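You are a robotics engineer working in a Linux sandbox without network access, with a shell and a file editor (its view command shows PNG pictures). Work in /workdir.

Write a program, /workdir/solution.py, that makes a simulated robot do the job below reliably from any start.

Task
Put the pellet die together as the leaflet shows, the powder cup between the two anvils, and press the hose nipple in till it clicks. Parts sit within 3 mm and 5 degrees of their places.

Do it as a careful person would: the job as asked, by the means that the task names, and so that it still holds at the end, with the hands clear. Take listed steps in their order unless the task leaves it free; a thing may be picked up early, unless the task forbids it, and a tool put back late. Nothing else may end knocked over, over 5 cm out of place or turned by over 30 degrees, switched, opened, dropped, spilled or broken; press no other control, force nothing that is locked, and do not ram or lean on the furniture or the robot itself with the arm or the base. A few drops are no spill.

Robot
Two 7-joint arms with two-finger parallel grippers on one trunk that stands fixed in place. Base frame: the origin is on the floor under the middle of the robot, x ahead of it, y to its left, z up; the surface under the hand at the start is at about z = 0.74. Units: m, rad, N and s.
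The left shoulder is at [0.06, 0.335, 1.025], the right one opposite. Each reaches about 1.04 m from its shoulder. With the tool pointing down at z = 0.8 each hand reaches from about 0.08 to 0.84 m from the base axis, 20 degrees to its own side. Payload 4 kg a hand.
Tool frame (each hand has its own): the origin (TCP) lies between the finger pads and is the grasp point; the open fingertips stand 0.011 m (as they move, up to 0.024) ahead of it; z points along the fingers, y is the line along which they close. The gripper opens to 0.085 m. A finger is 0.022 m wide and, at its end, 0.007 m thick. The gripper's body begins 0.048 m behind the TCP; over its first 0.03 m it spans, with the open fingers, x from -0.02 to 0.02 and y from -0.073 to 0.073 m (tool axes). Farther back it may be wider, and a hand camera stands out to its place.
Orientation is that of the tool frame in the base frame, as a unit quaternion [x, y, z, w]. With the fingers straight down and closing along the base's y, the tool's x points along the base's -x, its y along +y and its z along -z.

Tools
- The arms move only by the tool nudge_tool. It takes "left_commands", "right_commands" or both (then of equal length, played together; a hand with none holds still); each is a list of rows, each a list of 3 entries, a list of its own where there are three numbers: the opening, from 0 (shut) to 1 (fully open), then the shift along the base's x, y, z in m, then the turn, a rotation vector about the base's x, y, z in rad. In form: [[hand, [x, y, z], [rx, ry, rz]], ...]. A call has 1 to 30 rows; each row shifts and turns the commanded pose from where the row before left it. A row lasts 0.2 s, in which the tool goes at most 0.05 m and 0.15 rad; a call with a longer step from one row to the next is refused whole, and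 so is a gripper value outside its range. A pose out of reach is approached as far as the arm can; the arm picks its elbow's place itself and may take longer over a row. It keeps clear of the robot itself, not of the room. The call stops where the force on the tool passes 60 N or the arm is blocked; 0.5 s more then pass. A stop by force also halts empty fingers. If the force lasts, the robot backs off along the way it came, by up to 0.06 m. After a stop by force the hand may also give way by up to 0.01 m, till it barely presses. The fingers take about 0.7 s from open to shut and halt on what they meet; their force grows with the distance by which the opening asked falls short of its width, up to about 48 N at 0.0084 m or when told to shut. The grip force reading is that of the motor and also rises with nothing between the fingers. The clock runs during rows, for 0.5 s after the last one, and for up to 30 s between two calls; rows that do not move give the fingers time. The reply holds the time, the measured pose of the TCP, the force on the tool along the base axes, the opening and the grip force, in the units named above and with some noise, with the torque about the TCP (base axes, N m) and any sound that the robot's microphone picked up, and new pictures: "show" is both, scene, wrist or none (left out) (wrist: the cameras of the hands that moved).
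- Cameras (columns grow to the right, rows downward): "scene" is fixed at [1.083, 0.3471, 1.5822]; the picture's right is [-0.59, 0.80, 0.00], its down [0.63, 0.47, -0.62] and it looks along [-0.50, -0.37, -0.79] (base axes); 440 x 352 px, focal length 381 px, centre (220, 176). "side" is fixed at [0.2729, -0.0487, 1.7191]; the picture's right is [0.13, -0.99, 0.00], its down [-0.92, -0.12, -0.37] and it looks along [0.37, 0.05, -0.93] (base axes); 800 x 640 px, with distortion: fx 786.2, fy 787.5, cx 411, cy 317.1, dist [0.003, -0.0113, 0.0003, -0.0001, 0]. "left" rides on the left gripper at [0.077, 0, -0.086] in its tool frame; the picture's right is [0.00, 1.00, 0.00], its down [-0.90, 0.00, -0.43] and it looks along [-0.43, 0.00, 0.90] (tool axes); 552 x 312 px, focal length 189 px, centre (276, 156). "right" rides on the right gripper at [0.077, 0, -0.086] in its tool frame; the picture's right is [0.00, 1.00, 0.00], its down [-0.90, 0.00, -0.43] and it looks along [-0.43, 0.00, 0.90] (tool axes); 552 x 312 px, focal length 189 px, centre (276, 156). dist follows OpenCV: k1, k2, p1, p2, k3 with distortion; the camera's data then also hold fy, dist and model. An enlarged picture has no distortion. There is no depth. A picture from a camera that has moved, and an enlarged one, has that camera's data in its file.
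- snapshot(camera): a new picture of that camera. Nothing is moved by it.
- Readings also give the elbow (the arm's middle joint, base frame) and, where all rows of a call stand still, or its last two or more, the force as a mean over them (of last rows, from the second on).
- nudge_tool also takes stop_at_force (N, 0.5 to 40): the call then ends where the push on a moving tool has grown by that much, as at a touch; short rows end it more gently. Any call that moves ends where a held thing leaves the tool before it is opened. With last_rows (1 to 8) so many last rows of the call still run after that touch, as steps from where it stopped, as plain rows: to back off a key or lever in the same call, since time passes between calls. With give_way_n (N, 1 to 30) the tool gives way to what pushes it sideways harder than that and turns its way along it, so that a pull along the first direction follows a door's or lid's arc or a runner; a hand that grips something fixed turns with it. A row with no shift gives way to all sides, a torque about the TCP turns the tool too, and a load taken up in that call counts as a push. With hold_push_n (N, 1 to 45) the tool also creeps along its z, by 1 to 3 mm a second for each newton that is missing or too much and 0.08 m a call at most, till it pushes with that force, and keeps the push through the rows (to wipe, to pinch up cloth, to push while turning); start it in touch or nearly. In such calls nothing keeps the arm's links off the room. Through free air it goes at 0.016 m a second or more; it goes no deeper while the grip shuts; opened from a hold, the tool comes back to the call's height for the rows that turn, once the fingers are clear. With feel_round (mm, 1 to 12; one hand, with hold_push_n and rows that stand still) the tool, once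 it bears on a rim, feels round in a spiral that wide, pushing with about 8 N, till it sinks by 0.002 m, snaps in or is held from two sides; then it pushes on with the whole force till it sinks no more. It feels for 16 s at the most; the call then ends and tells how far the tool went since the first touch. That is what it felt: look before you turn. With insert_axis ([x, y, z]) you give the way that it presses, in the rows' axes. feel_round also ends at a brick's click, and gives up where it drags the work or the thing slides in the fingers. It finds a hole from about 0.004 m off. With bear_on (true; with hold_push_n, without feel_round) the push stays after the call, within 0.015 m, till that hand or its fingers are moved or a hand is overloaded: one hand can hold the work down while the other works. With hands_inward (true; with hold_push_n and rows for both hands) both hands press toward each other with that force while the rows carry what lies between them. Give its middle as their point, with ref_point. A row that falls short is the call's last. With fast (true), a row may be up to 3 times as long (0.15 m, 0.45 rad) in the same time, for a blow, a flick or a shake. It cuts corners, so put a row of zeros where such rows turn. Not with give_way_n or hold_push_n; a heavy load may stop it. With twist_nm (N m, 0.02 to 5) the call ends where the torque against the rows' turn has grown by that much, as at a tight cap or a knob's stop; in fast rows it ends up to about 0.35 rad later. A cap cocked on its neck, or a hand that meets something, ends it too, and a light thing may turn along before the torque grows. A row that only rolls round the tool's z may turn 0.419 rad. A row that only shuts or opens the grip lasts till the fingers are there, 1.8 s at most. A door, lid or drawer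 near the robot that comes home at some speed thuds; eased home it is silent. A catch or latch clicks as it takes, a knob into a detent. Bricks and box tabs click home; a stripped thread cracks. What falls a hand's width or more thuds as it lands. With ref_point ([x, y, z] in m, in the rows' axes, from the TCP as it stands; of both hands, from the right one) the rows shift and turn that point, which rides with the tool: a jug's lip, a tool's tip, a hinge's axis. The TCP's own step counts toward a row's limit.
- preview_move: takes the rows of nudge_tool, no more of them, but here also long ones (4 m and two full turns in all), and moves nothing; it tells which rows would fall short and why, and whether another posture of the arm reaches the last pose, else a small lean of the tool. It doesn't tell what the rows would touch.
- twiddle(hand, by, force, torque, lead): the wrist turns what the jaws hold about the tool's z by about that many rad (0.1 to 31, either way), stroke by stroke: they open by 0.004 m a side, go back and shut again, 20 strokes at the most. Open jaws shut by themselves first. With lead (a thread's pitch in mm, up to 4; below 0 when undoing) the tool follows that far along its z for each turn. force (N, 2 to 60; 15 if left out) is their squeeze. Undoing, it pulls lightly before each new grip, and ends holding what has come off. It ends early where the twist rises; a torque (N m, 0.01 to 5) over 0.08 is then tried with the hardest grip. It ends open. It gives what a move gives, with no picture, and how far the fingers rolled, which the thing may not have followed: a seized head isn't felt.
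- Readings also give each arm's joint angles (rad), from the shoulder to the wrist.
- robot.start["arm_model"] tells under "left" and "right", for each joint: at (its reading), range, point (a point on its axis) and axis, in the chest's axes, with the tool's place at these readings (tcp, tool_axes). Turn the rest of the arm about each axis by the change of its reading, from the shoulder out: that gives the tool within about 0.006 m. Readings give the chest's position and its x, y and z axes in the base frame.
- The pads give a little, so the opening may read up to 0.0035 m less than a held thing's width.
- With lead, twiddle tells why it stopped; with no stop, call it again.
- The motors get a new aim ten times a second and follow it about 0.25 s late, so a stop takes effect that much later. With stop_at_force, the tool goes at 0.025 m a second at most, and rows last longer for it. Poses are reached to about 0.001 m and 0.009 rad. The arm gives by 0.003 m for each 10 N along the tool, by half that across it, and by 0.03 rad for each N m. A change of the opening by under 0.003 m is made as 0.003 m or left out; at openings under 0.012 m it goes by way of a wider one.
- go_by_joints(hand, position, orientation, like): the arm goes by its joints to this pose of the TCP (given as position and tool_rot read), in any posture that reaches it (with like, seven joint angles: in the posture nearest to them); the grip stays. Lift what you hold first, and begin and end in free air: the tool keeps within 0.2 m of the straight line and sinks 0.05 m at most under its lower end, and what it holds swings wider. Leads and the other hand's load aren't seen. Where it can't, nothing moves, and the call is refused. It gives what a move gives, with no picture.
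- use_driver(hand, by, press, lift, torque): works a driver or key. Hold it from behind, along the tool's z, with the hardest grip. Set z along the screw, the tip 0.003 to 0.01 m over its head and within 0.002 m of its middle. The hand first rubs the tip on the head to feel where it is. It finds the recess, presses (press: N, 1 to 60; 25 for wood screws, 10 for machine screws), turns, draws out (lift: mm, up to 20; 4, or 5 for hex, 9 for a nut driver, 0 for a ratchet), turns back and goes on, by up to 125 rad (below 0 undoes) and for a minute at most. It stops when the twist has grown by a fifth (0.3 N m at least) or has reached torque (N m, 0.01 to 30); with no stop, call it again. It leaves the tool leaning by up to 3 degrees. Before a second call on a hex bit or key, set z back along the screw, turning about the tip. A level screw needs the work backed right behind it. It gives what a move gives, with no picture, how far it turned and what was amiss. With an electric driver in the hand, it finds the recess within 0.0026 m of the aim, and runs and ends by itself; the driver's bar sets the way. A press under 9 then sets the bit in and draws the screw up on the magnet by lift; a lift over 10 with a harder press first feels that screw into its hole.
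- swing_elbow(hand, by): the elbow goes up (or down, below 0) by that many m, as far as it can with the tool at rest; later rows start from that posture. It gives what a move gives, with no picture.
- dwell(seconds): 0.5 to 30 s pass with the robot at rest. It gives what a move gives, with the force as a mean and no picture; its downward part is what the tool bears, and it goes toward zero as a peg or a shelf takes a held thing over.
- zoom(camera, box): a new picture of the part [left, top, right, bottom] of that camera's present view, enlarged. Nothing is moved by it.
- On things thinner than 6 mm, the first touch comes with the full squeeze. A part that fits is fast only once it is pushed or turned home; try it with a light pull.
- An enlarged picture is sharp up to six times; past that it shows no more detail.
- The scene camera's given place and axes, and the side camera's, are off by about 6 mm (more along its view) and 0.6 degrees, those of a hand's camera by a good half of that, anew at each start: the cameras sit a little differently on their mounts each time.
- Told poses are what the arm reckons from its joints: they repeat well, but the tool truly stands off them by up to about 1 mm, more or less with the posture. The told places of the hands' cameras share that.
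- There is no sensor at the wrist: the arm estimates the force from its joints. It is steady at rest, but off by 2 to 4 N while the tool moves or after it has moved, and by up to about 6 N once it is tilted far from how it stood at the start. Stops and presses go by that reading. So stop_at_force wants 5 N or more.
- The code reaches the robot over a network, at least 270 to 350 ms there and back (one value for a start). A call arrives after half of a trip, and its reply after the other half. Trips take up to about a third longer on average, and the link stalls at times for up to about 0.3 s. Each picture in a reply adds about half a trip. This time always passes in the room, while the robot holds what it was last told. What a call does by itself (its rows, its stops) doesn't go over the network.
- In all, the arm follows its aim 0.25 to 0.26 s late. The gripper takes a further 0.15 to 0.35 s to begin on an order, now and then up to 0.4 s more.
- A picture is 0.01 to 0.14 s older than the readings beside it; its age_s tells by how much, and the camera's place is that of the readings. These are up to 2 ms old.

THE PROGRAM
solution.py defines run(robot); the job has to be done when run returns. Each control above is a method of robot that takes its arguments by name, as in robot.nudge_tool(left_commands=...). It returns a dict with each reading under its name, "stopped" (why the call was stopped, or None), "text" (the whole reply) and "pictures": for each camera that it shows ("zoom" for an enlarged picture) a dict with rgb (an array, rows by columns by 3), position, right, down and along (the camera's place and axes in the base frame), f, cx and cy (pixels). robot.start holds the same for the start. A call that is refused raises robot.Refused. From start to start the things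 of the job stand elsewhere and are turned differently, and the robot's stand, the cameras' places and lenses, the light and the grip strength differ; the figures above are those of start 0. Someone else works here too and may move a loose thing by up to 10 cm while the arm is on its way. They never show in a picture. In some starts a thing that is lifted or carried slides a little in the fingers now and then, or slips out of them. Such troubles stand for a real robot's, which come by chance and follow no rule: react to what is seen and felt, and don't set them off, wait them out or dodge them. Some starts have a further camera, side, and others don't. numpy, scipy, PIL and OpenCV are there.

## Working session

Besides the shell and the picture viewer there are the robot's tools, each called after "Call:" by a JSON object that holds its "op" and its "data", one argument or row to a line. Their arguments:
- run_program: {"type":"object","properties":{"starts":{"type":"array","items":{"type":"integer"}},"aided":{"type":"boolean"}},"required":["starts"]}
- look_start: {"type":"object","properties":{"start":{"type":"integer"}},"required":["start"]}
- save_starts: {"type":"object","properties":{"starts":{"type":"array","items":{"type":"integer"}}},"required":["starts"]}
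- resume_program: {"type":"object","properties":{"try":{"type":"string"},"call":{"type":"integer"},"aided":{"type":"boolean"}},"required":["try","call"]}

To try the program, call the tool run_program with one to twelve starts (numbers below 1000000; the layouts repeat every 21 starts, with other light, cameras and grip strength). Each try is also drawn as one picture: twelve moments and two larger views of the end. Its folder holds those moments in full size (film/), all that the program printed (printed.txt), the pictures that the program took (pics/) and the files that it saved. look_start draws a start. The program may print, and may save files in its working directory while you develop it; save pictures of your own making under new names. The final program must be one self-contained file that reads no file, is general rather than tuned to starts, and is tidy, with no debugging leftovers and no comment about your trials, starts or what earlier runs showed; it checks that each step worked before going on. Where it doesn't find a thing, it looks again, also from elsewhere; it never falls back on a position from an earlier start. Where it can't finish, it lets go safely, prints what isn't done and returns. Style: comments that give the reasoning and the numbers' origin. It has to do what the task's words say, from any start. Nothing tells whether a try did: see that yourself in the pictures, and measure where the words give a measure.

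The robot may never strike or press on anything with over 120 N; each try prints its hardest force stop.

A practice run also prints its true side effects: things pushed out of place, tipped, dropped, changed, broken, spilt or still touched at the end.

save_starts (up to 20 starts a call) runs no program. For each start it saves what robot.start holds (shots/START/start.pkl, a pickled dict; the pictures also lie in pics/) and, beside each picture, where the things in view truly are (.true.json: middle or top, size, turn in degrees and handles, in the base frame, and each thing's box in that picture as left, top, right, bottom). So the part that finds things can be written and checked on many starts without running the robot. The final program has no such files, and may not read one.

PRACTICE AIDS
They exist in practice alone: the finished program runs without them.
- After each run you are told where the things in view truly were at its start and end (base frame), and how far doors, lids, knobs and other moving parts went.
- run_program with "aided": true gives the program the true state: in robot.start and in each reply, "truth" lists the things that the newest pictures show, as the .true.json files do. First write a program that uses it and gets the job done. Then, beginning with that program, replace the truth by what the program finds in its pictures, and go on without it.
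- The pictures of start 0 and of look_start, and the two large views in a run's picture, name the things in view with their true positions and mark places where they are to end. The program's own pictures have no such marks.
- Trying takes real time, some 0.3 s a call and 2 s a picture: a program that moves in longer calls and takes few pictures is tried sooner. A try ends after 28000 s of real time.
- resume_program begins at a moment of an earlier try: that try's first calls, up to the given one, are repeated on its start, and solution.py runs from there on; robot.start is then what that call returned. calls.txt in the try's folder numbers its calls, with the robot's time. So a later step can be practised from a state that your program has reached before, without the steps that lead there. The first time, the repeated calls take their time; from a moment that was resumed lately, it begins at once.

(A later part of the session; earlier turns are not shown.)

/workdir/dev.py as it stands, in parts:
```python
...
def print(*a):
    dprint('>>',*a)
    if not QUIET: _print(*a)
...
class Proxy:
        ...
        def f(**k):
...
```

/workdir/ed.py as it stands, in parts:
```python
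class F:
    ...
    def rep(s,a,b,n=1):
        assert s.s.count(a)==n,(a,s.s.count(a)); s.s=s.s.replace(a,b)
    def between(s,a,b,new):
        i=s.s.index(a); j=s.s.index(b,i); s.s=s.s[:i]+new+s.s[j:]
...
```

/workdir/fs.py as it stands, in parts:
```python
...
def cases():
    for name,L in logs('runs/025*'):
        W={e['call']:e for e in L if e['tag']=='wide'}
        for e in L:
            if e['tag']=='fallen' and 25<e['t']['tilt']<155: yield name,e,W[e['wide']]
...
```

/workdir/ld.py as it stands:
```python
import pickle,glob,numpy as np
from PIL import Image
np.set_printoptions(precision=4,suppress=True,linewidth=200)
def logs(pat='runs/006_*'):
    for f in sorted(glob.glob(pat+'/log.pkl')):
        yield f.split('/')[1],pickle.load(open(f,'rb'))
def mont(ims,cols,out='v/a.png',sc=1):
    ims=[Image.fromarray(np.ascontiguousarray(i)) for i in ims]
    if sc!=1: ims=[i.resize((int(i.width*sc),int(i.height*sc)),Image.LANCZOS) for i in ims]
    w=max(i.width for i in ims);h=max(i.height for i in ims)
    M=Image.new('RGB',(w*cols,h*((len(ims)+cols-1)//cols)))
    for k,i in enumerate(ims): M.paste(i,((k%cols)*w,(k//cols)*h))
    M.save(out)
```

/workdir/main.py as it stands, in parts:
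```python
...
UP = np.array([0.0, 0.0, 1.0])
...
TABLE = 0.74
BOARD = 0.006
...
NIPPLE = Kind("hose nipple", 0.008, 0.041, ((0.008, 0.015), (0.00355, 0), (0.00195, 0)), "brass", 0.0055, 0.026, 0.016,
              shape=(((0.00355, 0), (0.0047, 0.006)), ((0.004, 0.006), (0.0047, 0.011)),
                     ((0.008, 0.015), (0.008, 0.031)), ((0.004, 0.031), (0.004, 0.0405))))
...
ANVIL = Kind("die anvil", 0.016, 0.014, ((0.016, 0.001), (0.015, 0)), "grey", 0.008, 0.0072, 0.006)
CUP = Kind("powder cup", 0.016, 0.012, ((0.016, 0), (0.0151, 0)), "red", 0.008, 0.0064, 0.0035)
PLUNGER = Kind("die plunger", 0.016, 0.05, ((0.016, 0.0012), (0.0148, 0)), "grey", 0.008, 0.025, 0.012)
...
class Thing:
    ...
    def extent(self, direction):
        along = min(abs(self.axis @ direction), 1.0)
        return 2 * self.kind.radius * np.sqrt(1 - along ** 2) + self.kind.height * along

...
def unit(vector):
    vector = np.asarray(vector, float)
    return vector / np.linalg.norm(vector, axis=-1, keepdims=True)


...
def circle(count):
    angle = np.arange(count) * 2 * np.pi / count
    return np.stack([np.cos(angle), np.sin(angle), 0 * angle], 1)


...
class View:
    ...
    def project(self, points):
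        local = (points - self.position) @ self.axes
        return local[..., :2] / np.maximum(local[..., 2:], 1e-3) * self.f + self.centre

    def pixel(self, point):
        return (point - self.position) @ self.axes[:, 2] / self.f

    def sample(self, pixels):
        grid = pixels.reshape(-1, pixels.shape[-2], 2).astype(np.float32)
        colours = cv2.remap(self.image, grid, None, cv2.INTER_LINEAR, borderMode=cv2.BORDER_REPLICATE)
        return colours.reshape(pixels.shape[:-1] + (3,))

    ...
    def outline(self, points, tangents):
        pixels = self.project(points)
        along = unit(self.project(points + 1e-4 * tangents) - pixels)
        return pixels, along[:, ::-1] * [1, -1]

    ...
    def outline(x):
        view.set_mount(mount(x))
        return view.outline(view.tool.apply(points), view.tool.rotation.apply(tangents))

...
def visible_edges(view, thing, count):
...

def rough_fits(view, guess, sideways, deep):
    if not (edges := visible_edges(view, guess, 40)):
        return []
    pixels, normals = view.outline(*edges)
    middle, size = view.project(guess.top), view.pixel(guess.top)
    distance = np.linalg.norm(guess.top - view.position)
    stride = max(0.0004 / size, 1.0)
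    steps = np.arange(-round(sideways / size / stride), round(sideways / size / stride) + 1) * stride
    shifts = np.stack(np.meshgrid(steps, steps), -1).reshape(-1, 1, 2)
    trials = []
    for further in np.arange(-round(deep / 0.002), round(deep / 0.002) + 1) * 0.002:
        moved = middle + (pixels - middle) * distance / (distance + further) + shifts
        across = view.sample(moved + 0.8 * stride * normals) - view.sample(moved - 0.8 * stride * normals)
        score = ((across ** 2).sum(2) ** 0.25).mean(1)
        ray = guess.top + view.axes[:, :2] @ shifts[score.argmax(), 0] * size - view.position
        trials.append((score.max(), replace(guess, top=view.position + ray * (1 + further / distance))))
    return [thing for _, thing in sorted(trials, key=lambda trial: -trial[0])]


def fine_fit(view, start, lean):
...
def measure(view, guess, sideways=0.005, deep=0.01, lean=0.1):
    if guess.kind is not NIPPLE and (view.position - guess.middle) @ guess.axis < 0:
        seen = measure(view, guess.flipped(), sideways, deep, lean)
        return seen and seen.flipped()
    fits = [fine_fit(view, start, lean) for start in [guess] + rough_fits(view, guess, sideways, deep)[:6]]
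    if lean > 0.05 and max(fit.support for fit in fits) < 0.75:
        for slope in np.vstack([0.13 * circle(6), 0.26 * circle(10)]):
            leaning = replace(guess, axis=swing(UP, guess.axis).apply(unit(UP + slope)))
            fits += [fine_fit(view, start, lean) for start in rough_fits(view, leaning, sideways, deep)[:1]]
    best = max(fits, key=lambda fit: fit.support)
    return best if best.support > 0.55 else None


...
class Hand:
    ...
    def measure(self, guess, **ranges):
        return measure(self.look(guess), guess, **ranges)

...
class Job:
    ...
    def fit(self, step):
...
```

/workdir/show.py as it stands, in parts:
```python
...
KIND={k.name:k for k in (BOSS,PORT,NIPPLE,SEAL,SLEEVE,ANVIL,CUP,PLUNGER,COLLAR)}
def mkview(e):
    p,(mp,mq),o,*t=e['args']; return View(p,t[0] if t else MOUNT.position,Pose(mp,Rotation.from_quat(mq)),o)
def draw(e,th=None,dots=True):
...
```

```bash
cd /workdir && sed -n 700,1100p main.py
```

```text
    def release_seat(self, step):
        seat = self.seat(step)
        mouth = self.seat(step.guide).top[2]
        if step.kind in (SEAL, ANVIL, CUP):
            return seat.raised(mouth + step.kind.depth - seat.top[2])
        return seat

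    def obstacles(self):
        along = unit(self.port - self.centre)
        plate = [Thing(replace(PORT, radius=0.05), self.centre + reach * along, UP) for reach in (-0.02, 0.01, 0.04)]
        return self.loose + plate + [self.seat(place) for place in [ON_BOSS] + self.done]

    def plan(self, thing, step):
        options = []
        for hand in self.hands:
            for tilt in np.radians(np.arange(16, 45, 4)):
                cost, heading = best_heading(hand, thing, tilt, self.obstacles(), 0.012)
                if not thing.fallen:
                    cost += best_heading(hand, self.release_seat(step), tilt, self.beside_seat(step), 0.008)[0]
                options.append((cost + 6 * tilt, hand, heading, tilt))
        _, hand, heading, tilt = min(options, key=lambda option: option[0])
        self.use(hand)
        hand.heading, hand.tilt = heading, tilt

    def take(self, thing):
        hand, kind = self.hand, thing.kind

        def aim_at(guess):
            seen = hand.measure(guess, sideways=0.006, deep=0.012)
            if not seen:
                raise Trouble(f"the {kind.name} is no longer where it was")
            seen.axis = seen.axis if seen.lean > 3 else UP
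            return seen, grasp(seen, hand.heading, hand.tilt)[0]

        hand.width = grasp(thing, hand.heading, hand.tilt)[1]
        hand.asked = hand.width + 0.012
        self.look_over(thing)
        thing, pose = aim_at(thing)
        depth = thing.extent(UP) - 0.002 if thing.fallen else kind.depth
        self.travel(pose.shifted((depth + 0.008) * (UP if thing.fallen else thing.axis)))
        thing, pose = aim_at(thing)
        if hand.lower(pose, force=8) > (0.004 if thing.fallen else depth / 2):
            raise Trouble(f"the fingers met something beside the {kind.name}")
        hand.grip(max(hand.width - kind.squeeze, 0))
        hand.held, hand.origin = hand.pose.inverse().carry(thing), hand.pose
        hand.move(hand.aim.shifted(0.022 * UP), stride=0.008)
        hand.check_hold()

    def work_spot(self):
        spots = [np.array([0.46, y, TABLE]) for y in (0, 0.06, -0.06, 0.12, -0.12)]
        return max(spots, key=lambda spot: min([0.14] + [apart(spot, other.top) for other in self.obstacles()]))

    def set_down(self, rotation, spot, axis):
        hand = self.hand
        rotation = swing(rotation.apply(hand.held.axis), axis) * rotation
        pose = Pose(spot - rotation.apply(hand.held.middle), rotation)
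        pose = pose.shifted(pose.carry(hand.held).extent(UP) / 2 * UP)
        pose = pose.shifted(max(TABLE + 0.0015 - pose.apply(hand_points(hand.width))[:, 2].min(), 0) * UP)
        if apart(hand.pose.position, pose.position) > 0.05:
            self.travel(pose.shifted(0.022 * UP))
        else:
            hand.move(pose.shifted(0.022 * UP))
        hand.lower(pose, force=6)
        thing = hand.pose.carry(hand.held)
        hand.let_go()
        hand.rise(0.04)
        return thing.raised(TABLE + thing.extent(UP) / 2 - thing.middle[2])

    def turn_over(self, thing, step):
        spot = self.work_spot()
        if apart(thing.middle, spot) < 0.04 and abs(thing.axis[0]) < 0.35 and thing.lean > 80:
            self.use(self.hands[int(thing.axis[1] < 0)] if thing.lying else self.hand)
            hand = self.hand
            hand.heading, hand.tilt = -QUARTER * hand.sign, np.radians(60)
            self.take(thing)
            rotation = attitude(hand.pose.heading, np.radians(-30))
            spot = np.r_[hand.pose.carry(hand.held).middle[:2], TABLE]
        else:
            self.plan(thing, step)
            self.take(thing)
            hand = self.hand
            rotation = attitude(0 if hand.width == thing.kind.height else -QUARTER * hand.sign, hand.tilt)
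        axis = rotation.apply(hand.held.axis)
        return self.set_down(rotation, spot, np.sign(axis) * (np.abs(axis) == np.abs(axis).max()))

    def pick(self, step):
        kind = step.kind
        if not any(thing.kind is kind for thing in self.loose):
            self.survey(kind)
        thing = next(thing for thing in self.loose if thing.kind is kind)
        self.loose.remove(thing)
        for _ in range(4):
            if thing.fallen:
                thing = self.turn_over(thing, step)
        self.plan(thing, step)
        self.take(thing)

    def placing_pose(self, seat):
        hand = self.hand
        rotation = attitude(hand.heading, hand.tilt)
        rotation = swing(rotation.apply(hand.held.axis), UP) * rotation
        return Pose(seat.top - rotation.apply(hand.held.top), rotation)

    def face_die(self, step):
        hand = self.hand
        _, hand.heading = best_heading(hand, self.release_seat(step), hand.tilt, self.beside_seat(step), 0.008)

    def insert(self, step):
        hand, kind = self.hand, step.kind
        guide = self.seat(step.guide)
        self.face_die(step)
        self.look_over(guide)
        hand.check_hold()
        seen = hand.measure(guide, sideways=0.006, deep=0.006, lean=0.01)
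        if not seen:
            self.find_die()
            raise Trouble("the die base has been moved")
        self.centre, self.port = self.centre + seen.top - guide.top, self.port + seen.top - guide.top
        seat = self.release_seat(step)
        entry = seen.top[2] - seat.foot[2]
        above = seat.raised(entry + 0.004)
        self.travel(self.placing_pose(above))
        hand.check_hold()
        hand.settle(self.placing_pose(above))
        self.peek()

        def short():
            return hand.pose.carry(hand.held).top[2] - seat.top[2]

        if kind is SEAL:
            hand.lower(self.placing_pose(seat.raised(0.0005)))
        else:
            caught = 0.006 if kind is NIPPLE else 0.0032
            hand.lower(self.placing_pose(seat.raised(-0.006)))
            if short() > 0.0025:
                hand.lower(hand.pose.shifted(-(short() + 0.006) * UP))
            if entry - short() < caught:
                hand.push(8, feel_round=3)
                if entry - short() < caught:
                    raise Trouble(f"the {kind.name} does not go in")
        self.peek()
        hand.let_go()
        self.peek()
        hand.rise(entry + 0.025)

    def square_up(self, seen):
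        self.use(self.hands[int(seen.top[1] < 0)])
        hand, options = self.hand, []
        for tilt in np.radians(np.arange(0, 25, 2)):
            for off in np.radians(np.arange(-80, 81, 10)):
                heading = hand.bearing(seen) + off
                pose = Pose(seen.top + 0.04 * UP, attitude(heading, tilt))
                cost = tilt + abs(seen.axis @ pose.forward) + 0.02 * off ** 2 + 50 * max(hand.stretch(pose) - 0.715, 0)
                options.append((cost, heading, tilt))
        _, hand.heading, hand.tilt = min(options)

    def press(self, step, seen, forces):
        self.square_up(seen)
        hand, kind = self.hand, step.kind
        hand.asked = 0.039 if kind in (SEAL, SLEEVE, COLLAR) else 0.0
        rotation = attitude(hand.heading, hand.tilt)
        self.look_over(seen)
        seen = hand.measure(seen, deep=0.004) or seen
        pose = Pose(seen.top - rotation.apply([0, 0, fingertip(hand.asked)]), rotation)
        above = pose.shifted((max(self.seat(step.guide).top[2] - seen.top[2], 0) + 0.009) * UP)
        self.travel(above)
        hand.settle(above)
        hand.lower(pose.shifted(-0.005 * UP), force=6)
        for force in forces:
            if kind is not NIPPLE or not self.clicked:
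                hand.push(force, give_way_n=3)
        hand.rise(0.04)

    def inspect(self, step):
        hand, kind, seat, guide = self.hand, step.kind, self.seat(step), self.seat(step.guide)
        if kind in (SEAL, COLLAR):
            seat.kind = replace(kind, rings=kind.rings[:1])
        perched = seat.raised(guide.top[2] - seat.foot[2])
        hand.asked = 0.05
        self.look_over(seat.raised(max(guide.top[2] - seat.top[2], 0)))
        seen = hand.measure(seat, deep=0.006)
        self.peek()
        if seen and abs(seen.top[2] - seat.top[2]) < 0.006 and seen.support > 0.7:
            return seen
        if kind in (ANVIL, CUP, PLUNGER):
            below = self.seat(ON_BOSS if self.done[-1].kind is SLEEVE else self.done[-1])
            floor = hand.measure(below, deep=0.004, lean=0.01)
            if floor and abs(floor.top[2] - below.top[2]) < 0.004 and floor.support > 0.7:
                return None
        self.look_over(perched)
        seen = hand.measure(perched.raised(-0.006), sideways=0.012, deep=0.01)
        return seen if seen and seen.support > 0.7 and seen.top[2] > seat.top[2] else None

    def confirm(self, step):
        kind, seat = step.kind, self.seat(step)
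        for forces in PRESSES.get(kind, ((8,), (15,))) + ((),):
            seen = self.inspect(step)
            if not seen:
                return False
            entered = seen.foot[2] < self.seat(step.guide).top[2] - 0.001
            if apart(seen.top, seat.top) > (0.006 if entered else 0.002):
                self.loose.insert(0, replace(seen, kind=kind))
                return False
            high = seen.top[2] - seat.top[2]
            if high < (0.002 if forces and kind is not NIPPLE else 0.003) and self.clicked:
                return True
            if forces:
                self.press(step, seen, forces)
        raise Trouble(f"the {kind.name} does not go home")

    def fit(self, step):
        for attempt in range(7):
            try:
                if not self.hand.held:
                    if attempt and self.confirm(step):
                        self.done.append(step)
                        return
                    self.pick(step)
                self.insert(step)
            except Trouble as trouble:
                print(f"Trying again: {trouble}.")
        raise Trouble(f"the {step.kind.name} could not be fitted")

    def peek(self):
        pass

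    def run(self):
        for hand, where in zip(self.hands, STATIONS):
            hand.take_posture(station(*where))
            if not hand.calibrate():
                print("NOT CALIBRATED")
        for step in STEPS:
            self.fit(step)
        self.park()


def run(robot):
    Job(robot).run()
```

```bash
cd /workdir && cat dev.py; echo ------; cat fs.py; echo ------; cat show.py; echo -----; cat scen2.py; echo ----; cat lg; cat ed.py
```

```text
# ======== DEV ========
import pickle, builtins, traceback
np.set_printoptions(precision=4,suppress=True,linewidth=200)
_LOG=[]; _TXT=open('log.txt','w'); _T={}; _N=[0]
def dprint(*a): builtins.print(*a,file=_TXT,flush=True)
_print=print
def print(*a):
    dprint('>>',*a)
    if not QUIET: _print(*a)
QUIET=False
class Proxy:
    def __init__(s,r): s._r=r; s.start=r.start; s.Refused=r.Refused; s.note(r.start)
    def note(s,r):
        if r.get('truth'):
            d={}
            for t in r['truth']: d.setdefault(t['name'],[]).append(t)
            for k,l in d.items():
                if len(l)>=len(_T.get(k,[])): _T[k]=l
            _T['last']=r['truth']
            for k,l in d.items():
                for i,t in enumerate(l): _T.setdefault('all',{})[k,i]=t
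    def __getattr__(s,n):
        def f(**k):
            _N[0]+=1
            r=getattr(s._r,n)(**k); s.note(r)
            if n not in('zoom','snapshot'):
                ex=[l for l in r['text'].split('\n') if not any(l.startswith(a) for a in ('clock','left_','right_','chest')) and 'joints allow' not in l]
                side='left' if 'left_commands' in k or k.get('hand')=='left' else 'right'
                rows=k.get(side+'_commands',[[0]])
                dprint(f"  #{_N[0]} t{r.get('clock')} {n[:5]} {side[0]} n{len(rows)} ask{rows[-1][0]*85:.1f}",{a:b for a,b in k.items() if 'commands' not in a and a not in('insert_axis','position','orientation','like')} or '',r.get(side+'_position'),'F',r.get(side+'_contact_force'),'o',r.get(side+'_opening'),'g',r.get(side+'_grip_force'),' | '.join(ex)[:330],'J',np.round(r.get(side+'_joint angles',0),1).tolist())
            else:
                s.pic=list(r['pictures'].values())[0]
            return r
        return f
_vinit=View.__init__
def _vi(s,picture,told,mount,opening):
    _vinit(s,picture,told,mount,opening); s.args=(picture,(mount.position,mount.rotation.as_quat()),opening,told); s.call=_N[0]; s.truth=_T.get('last')
View.__init__=_vi
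_measure=measure; _fit=fine_fit; _B=[None]
def fine_fit(*a):
    r=_fit(*a)
    if _B[0] is None or r.support>_B[0].support: _B[0]=r
    return r
def measure(view,guess,*a,**k):
    if a: return _measure(view,guess,*a)
    _B[0]=None
    res=_measure(view,guess,**k); r=res or _B[0]
    if r is None: dprint(f'  #{view.call} MEAS none'); return res
    tr=[t for t in (view.truth or []) if guess.kind.name in t['name']]
    e=''
    if tr:
        t=min(tr,key=lambda t:np.linalg.norm(np.array(t['centre'])-r.top)); c=np.array(t['centre'])
        e=f"err {((r.top-r.axis*guess.kind.height/2-c)*1e3).round(1)} tt {t['tilt']}"
    import sys
    who=sys._getframe(1).f_code.co_name
    if who=='measure': who=sys._getframe(2).f_code.co_name
    dprint(f"  #{view.call} MEAS {who} {guess.kind.name.split()[-1]} {'ok' if res else 'NO'} sup {r.support:.2f} top {r.top} d {((r.top-guess.top)*1e3).round(1)} lean {r.lean:.1f}",e)
    _LOG.append(dict(tag='meas',who=who,ok=bool(res),call=view.call,args=view.args,kind=guess.kind.name,guess=(guess.top.copy(),guess.axis.copy()),rings=guess.kind.rings,k=k,res=(r.top.copy(),r.axis.copy(),r.support),truth=view.truth))
    return res
_cand=candidates
def candidates(view,kind,level):
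    if not any(e['tag']=='wide' and e['call']==view.call for e in _LOG): _LOG.append(dict(tag='wide',call=view.call,args=view.args,truth=view.truth))
    return _cand(view,kind,level)
_plan=Job.plan
def _pl(s,thing,step):
    _plan(s,thing,step); dprint('PLAN',step.kind.name,s.hand.side,np.degrees([s.hand.heading,s.hand.tilt]).round())
Job.plan=_pl
def _peek(s):
    dprint('  PEEK',_N[0],[(t['name'].split()[-1],t['centre'],t['tilt']) for t in _T.get('last',[]) if s.centre is not None and apart(np.array(t['centre']),s.centre)<.07 and t['name'].endswith(STEPS[len(s.done)].kind.name)])
Job.peek=_peek
_sq=Job.square_up
def _squ(s,seen):
    _sq(s,seen); dprint('SQUARE',s.hand.side,np.degrees([s.hand.heading,s.hand.tilt]).round())
Job.square_up=_squ
_sv=Job.survey
def _surv(s,needed):
    try: _sv(s,needed)
    finally:
        if s.done or _N[0]>40: print('  lies',[(t['name'].split()[-1],t['centre'],t['tilt']) for t in _T.get('all',{}).values() if needed.name in t['name']])
Job.survey=_surv
_run=run
def run(robot):
    P=Proxy(robot)
    try: _run(P)
    except Exception:
        dprint(traceback.format_exc()); _print(traceback.format_exc()[-150:])
    pickle.dump(_LOG,open('log.pkl','wb'))
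------
from show import *
import time,main
def table_grid(view,level,pitch):
    ray = view.axes @ np.r_[view.size / 2 - view.centre, view.f]
    middle = view.position + ray * (level - view.position[2]) / ray[2]
    return middle + np.mgrid[-0.24:0.3:pitch, -0.35:0.35:pitch, :1][..., 0].transpose(1, 2, 0)
def blobs(view,kind,dbg=False):
    plane=table_grid(view,TABLE+kind.radius,0.002)
    picture=view.sample(view.project(plane))
    seen=view.sees(plane)
    around=cv2.medianBlur(picture.astype(np.uint8),41)
    odd=np.minimum(*(np.linalg.norm(picture-plain,axis=2) for plain in (around,np.median(picture[seen],axis=0))))
    odd=np.minimum(odd/40,1)**2*seen*(picture[...,2]<1.25*picture[...,0]+5)
    score=cv2.GaussianBlur(odd,(0,0),np.hypot(kind.radius,kind.height/2)/0.002/2.2)
    peaks=(score==cv2.dilate(score,np.ones((15,15))))&(score>0.08)
    P=plane[peaks][np.argsort(-score[peaks])]
    return (P,np.sort(score[peaks])[::-1],odd) if dbg else P
def cases():
    for name,L in logs('runs/025*'):
        W={e['call']:e for e in L if e['tag']=='wide'}
        for e in L:
            if e['tag']=='fallen' and 25<e['t']['tilt']<155: yield name,e,W[e['wide']]
if __name__=='__main__':
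    R=[];ims=[]
    for i,(name,e,w) in enumerate(cases()):
        v=mkview(w); K=KIND[e['kind']]; c=np.array(e['t']['centre'])
        P,S,odd=blobs(v,K,True)
        d=np.linalg.norm(np.cross(c-v.position,unit(P-v.position)),axis=1); k=d.argmin()
        R.append((K.name.split()[-1],d[k]*1e3,S[k],len(P)))
        if i in (2,14,30,45): ims.append(np.dstack([(odd[::-1,::-1]*255).astype(np.uint8)]*3).copy()); [cv2.circle(ims[-1],(int((table_grid(v,.756,.002)[-1,-1,1]-p[1])/.002),int((table_grid(v,.756,.002)[-1,-1,0]-p[0])/.002)),3,(255,0,0),-1) for p in P]
    for k in sorted({r[0] for r in R}): print('  ',k,' '.join(f'{r[1]:.0f}({r[2]:.2f}/{r[3]})' for r in R if r[0]==k))
    mont(ims,4,'v/a.png',1.1)
------
import sys
from ld import *
import main
from main import *
KIND={k.name:k for k in (BOSS,PORT,NIPPLE,SEAL,SLEEVE,ANVIL,CUP,PLUNGER,COLLAR)}
def mkview(e):
    p,(mp,mq),o,*t=e['args']; return View(p,t[0] if t else MOUNT.position,Pose(mp,Rotation.from_quat(mq)),o)
def draw(e,th=None,dots=True):
    v=mkview(e); im=e['args'][0]['rgb'].copy()
    im=np.clip(255*(im/255.)**0.7,0,255).astype(np.uint8)
    if 'res' in e and dots:
        th=th or Thing(replace(KIND[e['kind']],rings=e.get('rings',KIND[e['kind']].rings)),e['res'][0],e['res'][1])
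        if th.kind.name!='hose nipple' and (v.position-th.middle)@th.axis<0: th=th.flipped()
        pts=visible_edges(v,th,32)
        for p in v.project(pts[0]) if pts else []:
            cv2.circle(im,(int(round(p[0])),int(round(p[1]))),1,(0,255,0),-1)
    cv2.putText(im,f"{e['call']} {e.get('who','')} {e['res'][2] if 'res' in e else 0:.2f}",(4,16),0,.55,(255,0,255),2)
    return im
def load(r): return pickle.load(open(sorted(glob.glob(f'runs/{r}*/log.pkl'))[0],'rb'))
if __name__=='__main__':
    ims=[]
    for a in sys.argv[1:]:
        r,c=a.split(':'); L=load(r); cs=[int(x) for x in c.split(',')]
        ims+=[draw(e) for e in L if e['call'] in cs and 'args' in e]
    mont(ims,3,'v/a.png',0.9)
-----

def _scen(job):
    for hand, where in zip(job.hands, STATIONS):
        hand.take_posture(station(*where)); hand.calibrate()
    rng=np.random.default_rng(robot_id[0])
    job.survey(SLEEVE)
    spots=[]
    for step in [STEPS[k] for k in (0,4,3,6,2,7)]:
        try:
            if not any(t.kind is step.kind for t in job.loose): continue
            job.pick(step)
            h=job.hand
            while True:
                p=np.array([rng.uniform(.55,.76),h.sign*rng.uniform(-.05,.35),0.84])
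                if min([apart(p,q) for q in spots+[t.top for t in job.loose]+[job.centre]])>.075: break
            spots.append(p)
            pose=Pose(p,attitude(h.bearing(Thing(CUP,p,UP))+rng.uniform(-1,1),np.radians(rng.uniform(60,75)+(h.tilt*57-16))))
            job.travel(pose); h.grip(0.085); h.held=None
        except Trouble as e: print(e)
    for w in STATIONS[:8]:
        v=job.view_from(*w); candidates(v,CUP,0.76)
        for t in v.truth:
            K=[k for k in (NIPPLE,CUP,ANVIL,PLUNGER,SLEEVE,COLLAR) if k.name in t['name']]
            c=np.array(t['centre'])
            if K and t['tilt']>25 and v.sees(c[None])[0] and abs(c[1]-v.position[1])<.25 and w[1]==FAR or K and t['tilt']>25 and c[0]<.55 and v.sees(c[None])[0]:
                z=job.hand.look(Thing(K[0],c+[K[0].height/2,0,0],np.array([1.,0,0])))
                _LOG.append(dict(tag='fallen',call=z.call,args=z.args,kind=K[0].name,t=t,wide=v.call))
    print([(t['name'].split()[-1],t['tilt']) for t in _T['all'].values() if t['tilt']])
robot_id=[0]
Job.run=_scen
_run2=run
def run(robot):
    robot_id[0]=round(robot.start['right_position'][0]*1e4)
    _run2(robot)
----
#!/bin/bash
# lg run [from [to]]   (J=1 keeps joints)
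sed 's/; the commanded pose now.* J / J /; s/the force on the tool changed by as much as was asked/FORCE/; s/stride//; s/nudge //; s/stop_at_force/saf/; s/, / /g; s/^  //' $(ls -d runs/$1* | head -1)/log.txt | ( [ -n "$J" ] && cat || sed 's/ J \[.*//' ) | cut -c1-260 | sed -n "${2:-1},${3:-\$}p"
class F:
    def __init__(s,n): s.n=n; s.s=open(n).read()
    def rep(s,a,b,n=1):
        assert s.s.count(a)==n,(a,s.s.count(a)); s.s=s.s.replace(a,b)
    def between(s,a,b,new):
        i=s.s.index(a); j=s.s.index(b,i); s.s=s.s[:i]+new+s.s[j:]
    def __enter__(s): return s
    def __exit__(s,t,*a):
        if t is None: open(s.n,'w').write(s.s)
```

```bash
cd /workdir && python - <<'E'
from ed import F
with F('main.py') as f:
    f.between('def rough_fits(','def fine_fit(','''def rough_fits(view, guesses, sideways, deep, pitch=0.0004):
    trials = []
    for guess in guesses:
        if not (edges := visible_edges(view, guess, 40)):
            continue
        pixels, normals = view.outline(*edges)
        middle, size = view.project(guess.top), view.pixel(guess.top)
        distance = np.linalg.norm(guess.top - view.position)
        stride = max(pitch / size, 1.0)
        steps = np.arange(-round(sideways / size / stride), round(sideways / size / stride) + 1) * stride
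        shifts = np.stack(np.meshgrid(steps, steps), -1).reshape(-1, 1, 2)
        for further in np.arange(-round(deep / 0.002), round(deep / 0.002) + 1) * 0.002:
            moved = middle + (pixels - middle) * distance / (distance + further) + shifts
            across = view.sample(moved + 0.8 * stride * normals) - view.sample(moved - 0.8 * stride * normals)
            score = ((across ** 2).sum(2) ** 0.25).mean(1)
            ray = guess.top + view.axes[:, :2] @ shifts[score.argmax(), 0] * size - view.position
            trials.append((score.max(), replace(guess, top=view.position + ray * (1 + further / distance))))
    return [thing for _, thing in sorted(trials, key=lambda trial: -trial[0])]


''')
    f.rep('rough_fits(view, guess, sideways, deep)[:6]','rough_fits(view, [guess], sideways, deep)[:6]')
    f.rep('rough_fits(view, leaning, sideways, deep)[:1]','rough_fits(view, [leaning], sideways, deep)[:1]')
E
cat > fs2.py <<'E'
from fs import *
def any_pose(view, kind, point):
    leans = (90,) if kind.height > 2 * kind.radius else (0, 30, 45, 60, 75, 90)
    ray = unit(point - view.position)
    guesses = []
    for lean in np.radians(leans):
        for axis in np.sin(lean) * circle(max(int(36 * np.sin(lean)), 1)) + np.cos(lean) * UP:
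            if kind is NIPPLE or axis @ ray < 0 or lean < 1.5:
              guess = Thing(kind, point, axis if kind is NIPPLE or axis @ ray < 0 else -axis)
              middle = point + ray * (TABLE + BOARD / 2 + guess.extent(UP) / 2 - point[2]) / ray[2]
              guesses.append(replace(guess, top=middle + guess.axis * kind.height / 2))
    fits = [measure(view, start, 0.003, 0.008, 0.2) for start in rough_fits(view, guesses, 0.025, 0, 0.0012)[:4]]
    return max(filter(None, fits), key=lambda fit: fit.support, default=None)
if __name__=='__main__':
    rng=np.random.default_rng(0); R={}; ims=[]
    for i,(name,e,w) in enumerate(cases()):
        v=mkview(e); K=KIND[e['kind']]; c=np.array(e['t']['centre'])
        t0=time.time()
        r=any_pose(v,K,c+np.r_[rng.normal(0,.007,2),0])
        R.setdefault(K.name,[]).append('none' if r is None else f"{np.linalg.norm(r.middle-c)*1e3:.0f}/{r.support:.2f}/{min(r.lean,180-r.lean)-min(e['t']['tilt'],180-e['t']['tilt']):.0f}")
        if r is None or np.linalg.norm(r.middle-c)>.006 or r.support<.65:
            ims.append(draw(dict(e,res=(0,0,r.support)) if r else e,r))
    print(time.time()-t0)
    for k,l in R.items(): print(k,' '.join(l))
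    mont(ims[:16],4,'v/a.png',0.7)
E
time python fs2.py
```

```text
2.6413779258728027
die sleeve 1/0.97/-0 1/0.80/-0 1/0.99/-0 1/0.94/-0 7/0.60/-5 1/0.85/-0 1/0.85/-0 2/0.99/-0 2/0.93/-1 2/0.82/-0 2/0.81/-0 4/0.89/-0 3/0.90/-0 3/0.95/-0 5/0.92/-0
hose nipple 2/0.86/-1 2/0.75/-0 1/0.75/-0 4/0.81/-1 3/0.72/-1 4/0.89/-2 1/0.88/-1 2/0.72/-0 3/0.75/-0 7/0.85/-3 1/0.86/-1 2/0.76/-1 6/0.73/-1 2/0.81/-0 5/0.83/-2 3/0.74/-0 2/0.84/-0 3/0.74/-1 2/0.78/-0 2/0.86/-0 8/0.83/-2 3/0.87/-2 4/0.76/-0 4/0.84/-2 5/0.84/-2
die plunger none 8/0.93/-1 19/0.57/-3 none 2/0.87/-0 3/0.94/-1 0/0.81/-0 none 1/0.76/-0 none 4/0.71/-0 9/0.65/-8 12/0.62/-9 2/0.78/-0 1/0.82/-0 none 7/0.72/-0 none 6/0.57/-1
die anvil 3/0.74/-0 2/0.78/-0 2/0.78/-0 22/0.74/-2 9/0.75/-2
powder cup none 1/0.87/-0 12/0.63/-1 3/0.72/-0
sealing collar 3/0.81/0 3/0.95/-0
real	2m34.990s
user	2m37.136s
sys	0m3.553s
```

View /workdir/v/a.png

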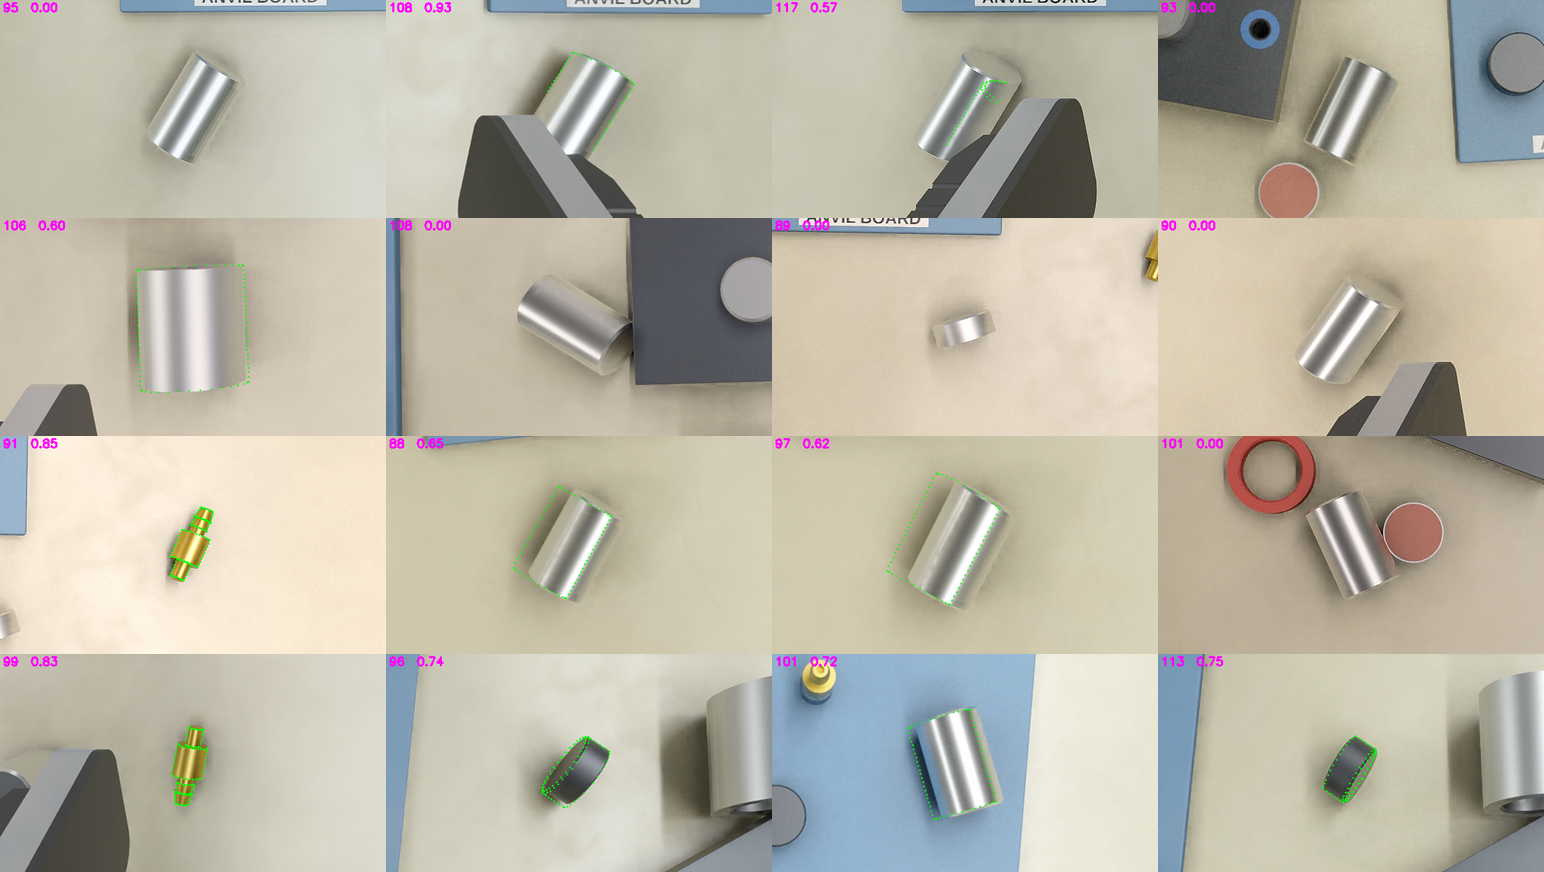

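```bash
cd /workdir && python - <<'E'
from ed import F
with F('fs2.py') as f:
    f.between("    fits = [measure(view, start, 0.003","if __name__","""    fits = []
    for start in rough_fits(view, guesses, 0.025, 0, 0.0012)[:NS]:
        across = unit(np.cross(start.axis, ray))
        shifted = [replace(start, top=start.top + shift * across) for shift in np.arange(-0.014, 0.0141, 0.002)]
        fits += [fine_fit(view, thing, 0.1) for guess in shifted for thing in rough_fits(view, [guess], 0.001, 0)]
    fits = [measure(view, start, 0.003, 0.008, 0.2) for start in sorted(fits, key=lambda fit: -fit.support)[:3]]
    return max(filter(None, fits), key=lambda fit: fit.support, default=None)
NS=4
""")
E
time python fs2.py
```

```text
1.946035385131836
die sleeve 1/0.97/-0 1/0.81/-0 1/0.99/-0 1/0.94/-0 1/0.79/-0 1/0.85/-0 1/0.85/-0 2/0.99/-0 2/0.81/-6 2/0.82/-0 2/0.81/-0 4/0.88/-0 3/0.90/-0 3/0.89/-0 5/0.92/-0
hose nipple 3/0.80/-2 2/0.75/-1 1/0.74/-0 5/0.83/-1 3/0.72/-1 5/0.89/-3 1/0.86/-1 3/0.72/-0 5/0.75/-1 8/0.87/-3 1/0.87/-1 2/0.76/-1 10/0.75/-2 3/0.81/-0 6/0.83/-2 4/0.73/-0 2/0.84/-0 2/0.73/-1 2/0.79/-0 2/0.88/-0 11/0.82/-3 3/0.86/-2 4/0.76/-0 4/0.84/-2 5/0.82/-2
die plunger none 8/0.93/-1 20/0.63/-10 none 2/0.88/-0 3/0.95/-1 0/0.82/-0 none 1/0.76/-0 none 4/0.72/-0 2/0.78/-1 2/0.84/-0 2/0.81/-0 1/0.85/-0 2/0.94/-0 2/0.90/-1 none 1/0.80/-0
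die anvil 3/0.77/-1 2/0.79/-0 2/0.78/-0 4/0.69/-0 17/0.70/-2
powder cup 1/0.88/-0 2/0.88/-0 2/0.94/-0 30/0.77/-13
sealing collar 3/0.85/-0 3/0.94/-0
real	1m55.367s
user	1m58.291s
sys	0m3.575s
```

View /workdir/v/a.png

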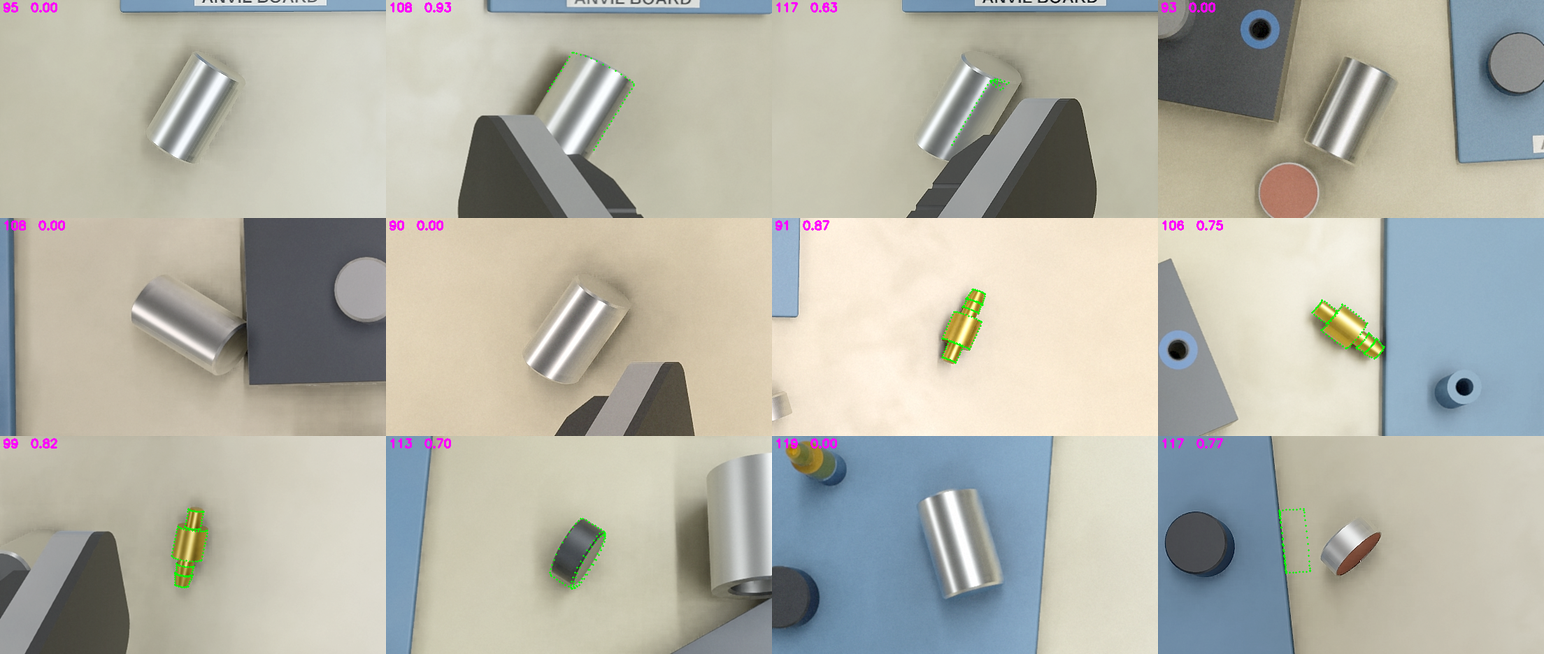

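```bash
cd /workdir && cat > fs3.py <<'E'
from fs import *
ims=[]; TR={}
for i,(name,e,w) in enumerate(cases()):
    v=mkview(e); K=KIND[e['kind']]; c=np.array(e['t']['centre'])
    fits=[]
    for ax in circle(72):
        if K is not NIPPLE and ax@(v.position-c)<0: continue
        g=Thing(K,c+ax*K.height/2,ax)
        fits+=[fine_fit(v,t,.05) for t in rough_fits(v,[g],.0015,0)]
    r=max(fits,key=lambda f:f.support)
    TR[i]=(r.top,r.axis,r.support)
    print(i,K.name.split()[-1],e['call'],f'{r.support:.2f}',((r.middle-c)*1e3).round(1),end=' | ')
    if K is PLUNGER and r.support<.85 or K in(CUP,ANVIL): ims.append(draw(dict(e,res=(0,0,r.support)),r))
pickle.dump(TR,open('fs3.pkl','wb'))
mont(ims[:20],4,'v/a.png',0.7)
E
time python fs3.py
```

```text
0 sleeve 88 0.97 [ 0.4  0.1 -0.3] | 1 nipple 90 0.84 [-0.2  0.8  1.6] | 2 plunger 95 0.73 [ 1.6 -1.  -0.5] | 3 nipple 96 0.74 [ 1.2  0.  -1.4] | 4 sleeve 106 0.79 [ 0.5 -0.2  0.1] | 5 plunger 108 0.93 [-0.1 -3.9 -6.6] | 6 nipple 109 0.74 [ 0.1 -0.3  0.4] | 7 sleeve 112 0.99 [ 0.3 -0.3 -1.3] | 8 plunger 117 0.70 [ 1.3 -1.5 -0.5] | 9 anvil 88 0.73 [ 0.4 -1.8 -1.7] | 10 nipple 89 0.80 [ 2.  -2.4 -0.6] | 11 plunger 93 0.78 [-1.4 -0.8 -0.6] | 12 nipple 94 0.72 [-2.2 -1.1 -1.4] | 13 anvil 104 0.79 [ 0.3 -1.3 -0.9] | 14 plunger 105 0.87 [ 1.1 -1.4  0.8] | 15 nipple 106 0.89 [ 2.5 -1.7 -2.9] | 16 anvil 109 0.79 [ 1.1 -2.3 -0.1] | 17 plunger 113 0.81 [-2.3 -1.1 -1.5] | 18 sleeve 89 0.68 [ 0.1  0.2 -0.6] | 19 plunger 91 0.81 [-0.1 -0.3 -0.4] | 20 nipple 92 0.88 [-1.  -0.2  1.2] | 21 sleeve 106 0.64 [ 0.6  0.6 -0.4] | 22 plunger 108 0.75 [ 0.2 -0.5  0.3] | 23 nipple 109 0.72 [ 0.3  0.8 -1.8] | 24 plunger 112 0.76 [-0.2 -0.5 -0.2] | 25 nipple 113 0.75 [-0.1 -1.3 -1.9] | 26 cup 89 0.66 [-1.1 -0.3  0. ] | 27 plunger 90 0.79 [-0.5  0.4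  0. ] | 28 nipple 91 0.84 [ 0.8 -1.9 -6.8] | 29 plunger 101 0.67 [-1.1  2.   1.7] | 30 cup 107 0.87 [ 0.  -0.1 -0.9] | 31 nipple 108 0.87 [ 0.2 -0.3  1. ] | 32 sleeve 86 0.85 [-1.4  0.3  0. ] | 33 plunger 88 0.70 [-0.9  1.2 -0.6] | 34 nipple 93 0.75 [ 1.2  1.  -0.8] | 35 plunger 97 0.76 [-1.3  0.7 -0.1] | 36 sleeve 104 0.85 [-1.1  0.3  0.2] | 37 nipple 106 0.50 [-3.4  1.9  3.4] | 38 sleeve 109 0.73 [-1.3  0.2 -1.4] | 39 plunger 115 0.78 [1.8 0.6 1.2] | 40 nipple 81 0.79 [-0.5 -0.9 -2.2] | 41 nipple 98 0.83 [-0.4  0.7 -4.8] | 42 plunger 85 0.84 [ 1.1 -0.6  0.2] | 43 nipple 89 0.73 [-1.8  0.2 -2.6] | 44 sleeve 96 0.70 [-2.1  0.7 -0.1] | 45 plunger 101 0.94 [ 1.1 -1.   0.4] | 46 nipple 107 0.83 [-1.8  1.  -0.4] | 47 sleeve 110 0.81 [-2.4  0.3 -0.4] | 48 nipple 81 0.72 [0.1 1.8 0.3] | 49 nipple 88 0.78 [-0.3  1.3 -1.2] | 50 nipple 92 0.87 [ 0.8 -2.2 -0.3] | 51 nipple 99 0.83 [-2.4  4.  -7.4] | 52 nipple 102 0.85 [0.1 2.8 1.5] | 53 collar 95 0.34 [-0.7  0.1  4.3] | 54 anvil 96 0.50 [-4.8  3.   4.6] | 55 sleeve 100 0.81 [0.9 1.3 1.5] | 56 plunger 101 0.92 [0.2 2.3 0.5] | 57 sleeve 111 0.51 [-2.1 -0.3 -1.6] | 58 collar 112 0.34 [-2.4  1.7 -1.1] | 59 anvil 113 0.45 [-3.2 -1.6  7. ] | 60 plunger 119 0.76 [0.6 2.2 0.8] | 61 sleeve 89 0.89 [-1.3  2.6 -1.6] | 62 nipple 91 0.59 [-1.9  2.2  2.1] | 63 cup 95 0.85 [-0.7  0.1  0.6] | 64 plunger 96 0.81 [-0.2 -0.2  0.4] | 65 nipple 97 0.83 [-0.3  1.4 -3.2] | 66 sleeve 107 0.50 [-0.1  1.4  0.9] | 67 nipple 109 0.67 [0.  2.1 4.9] | 68 sleeve 112 0.31 [-0.9 -0.5 -4.4] | 69 cup 117 0.72 [-0.7  0.2 -3.3] | 
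real	0m29.598s
user	0m29.305s
sys	0m0.116s
```

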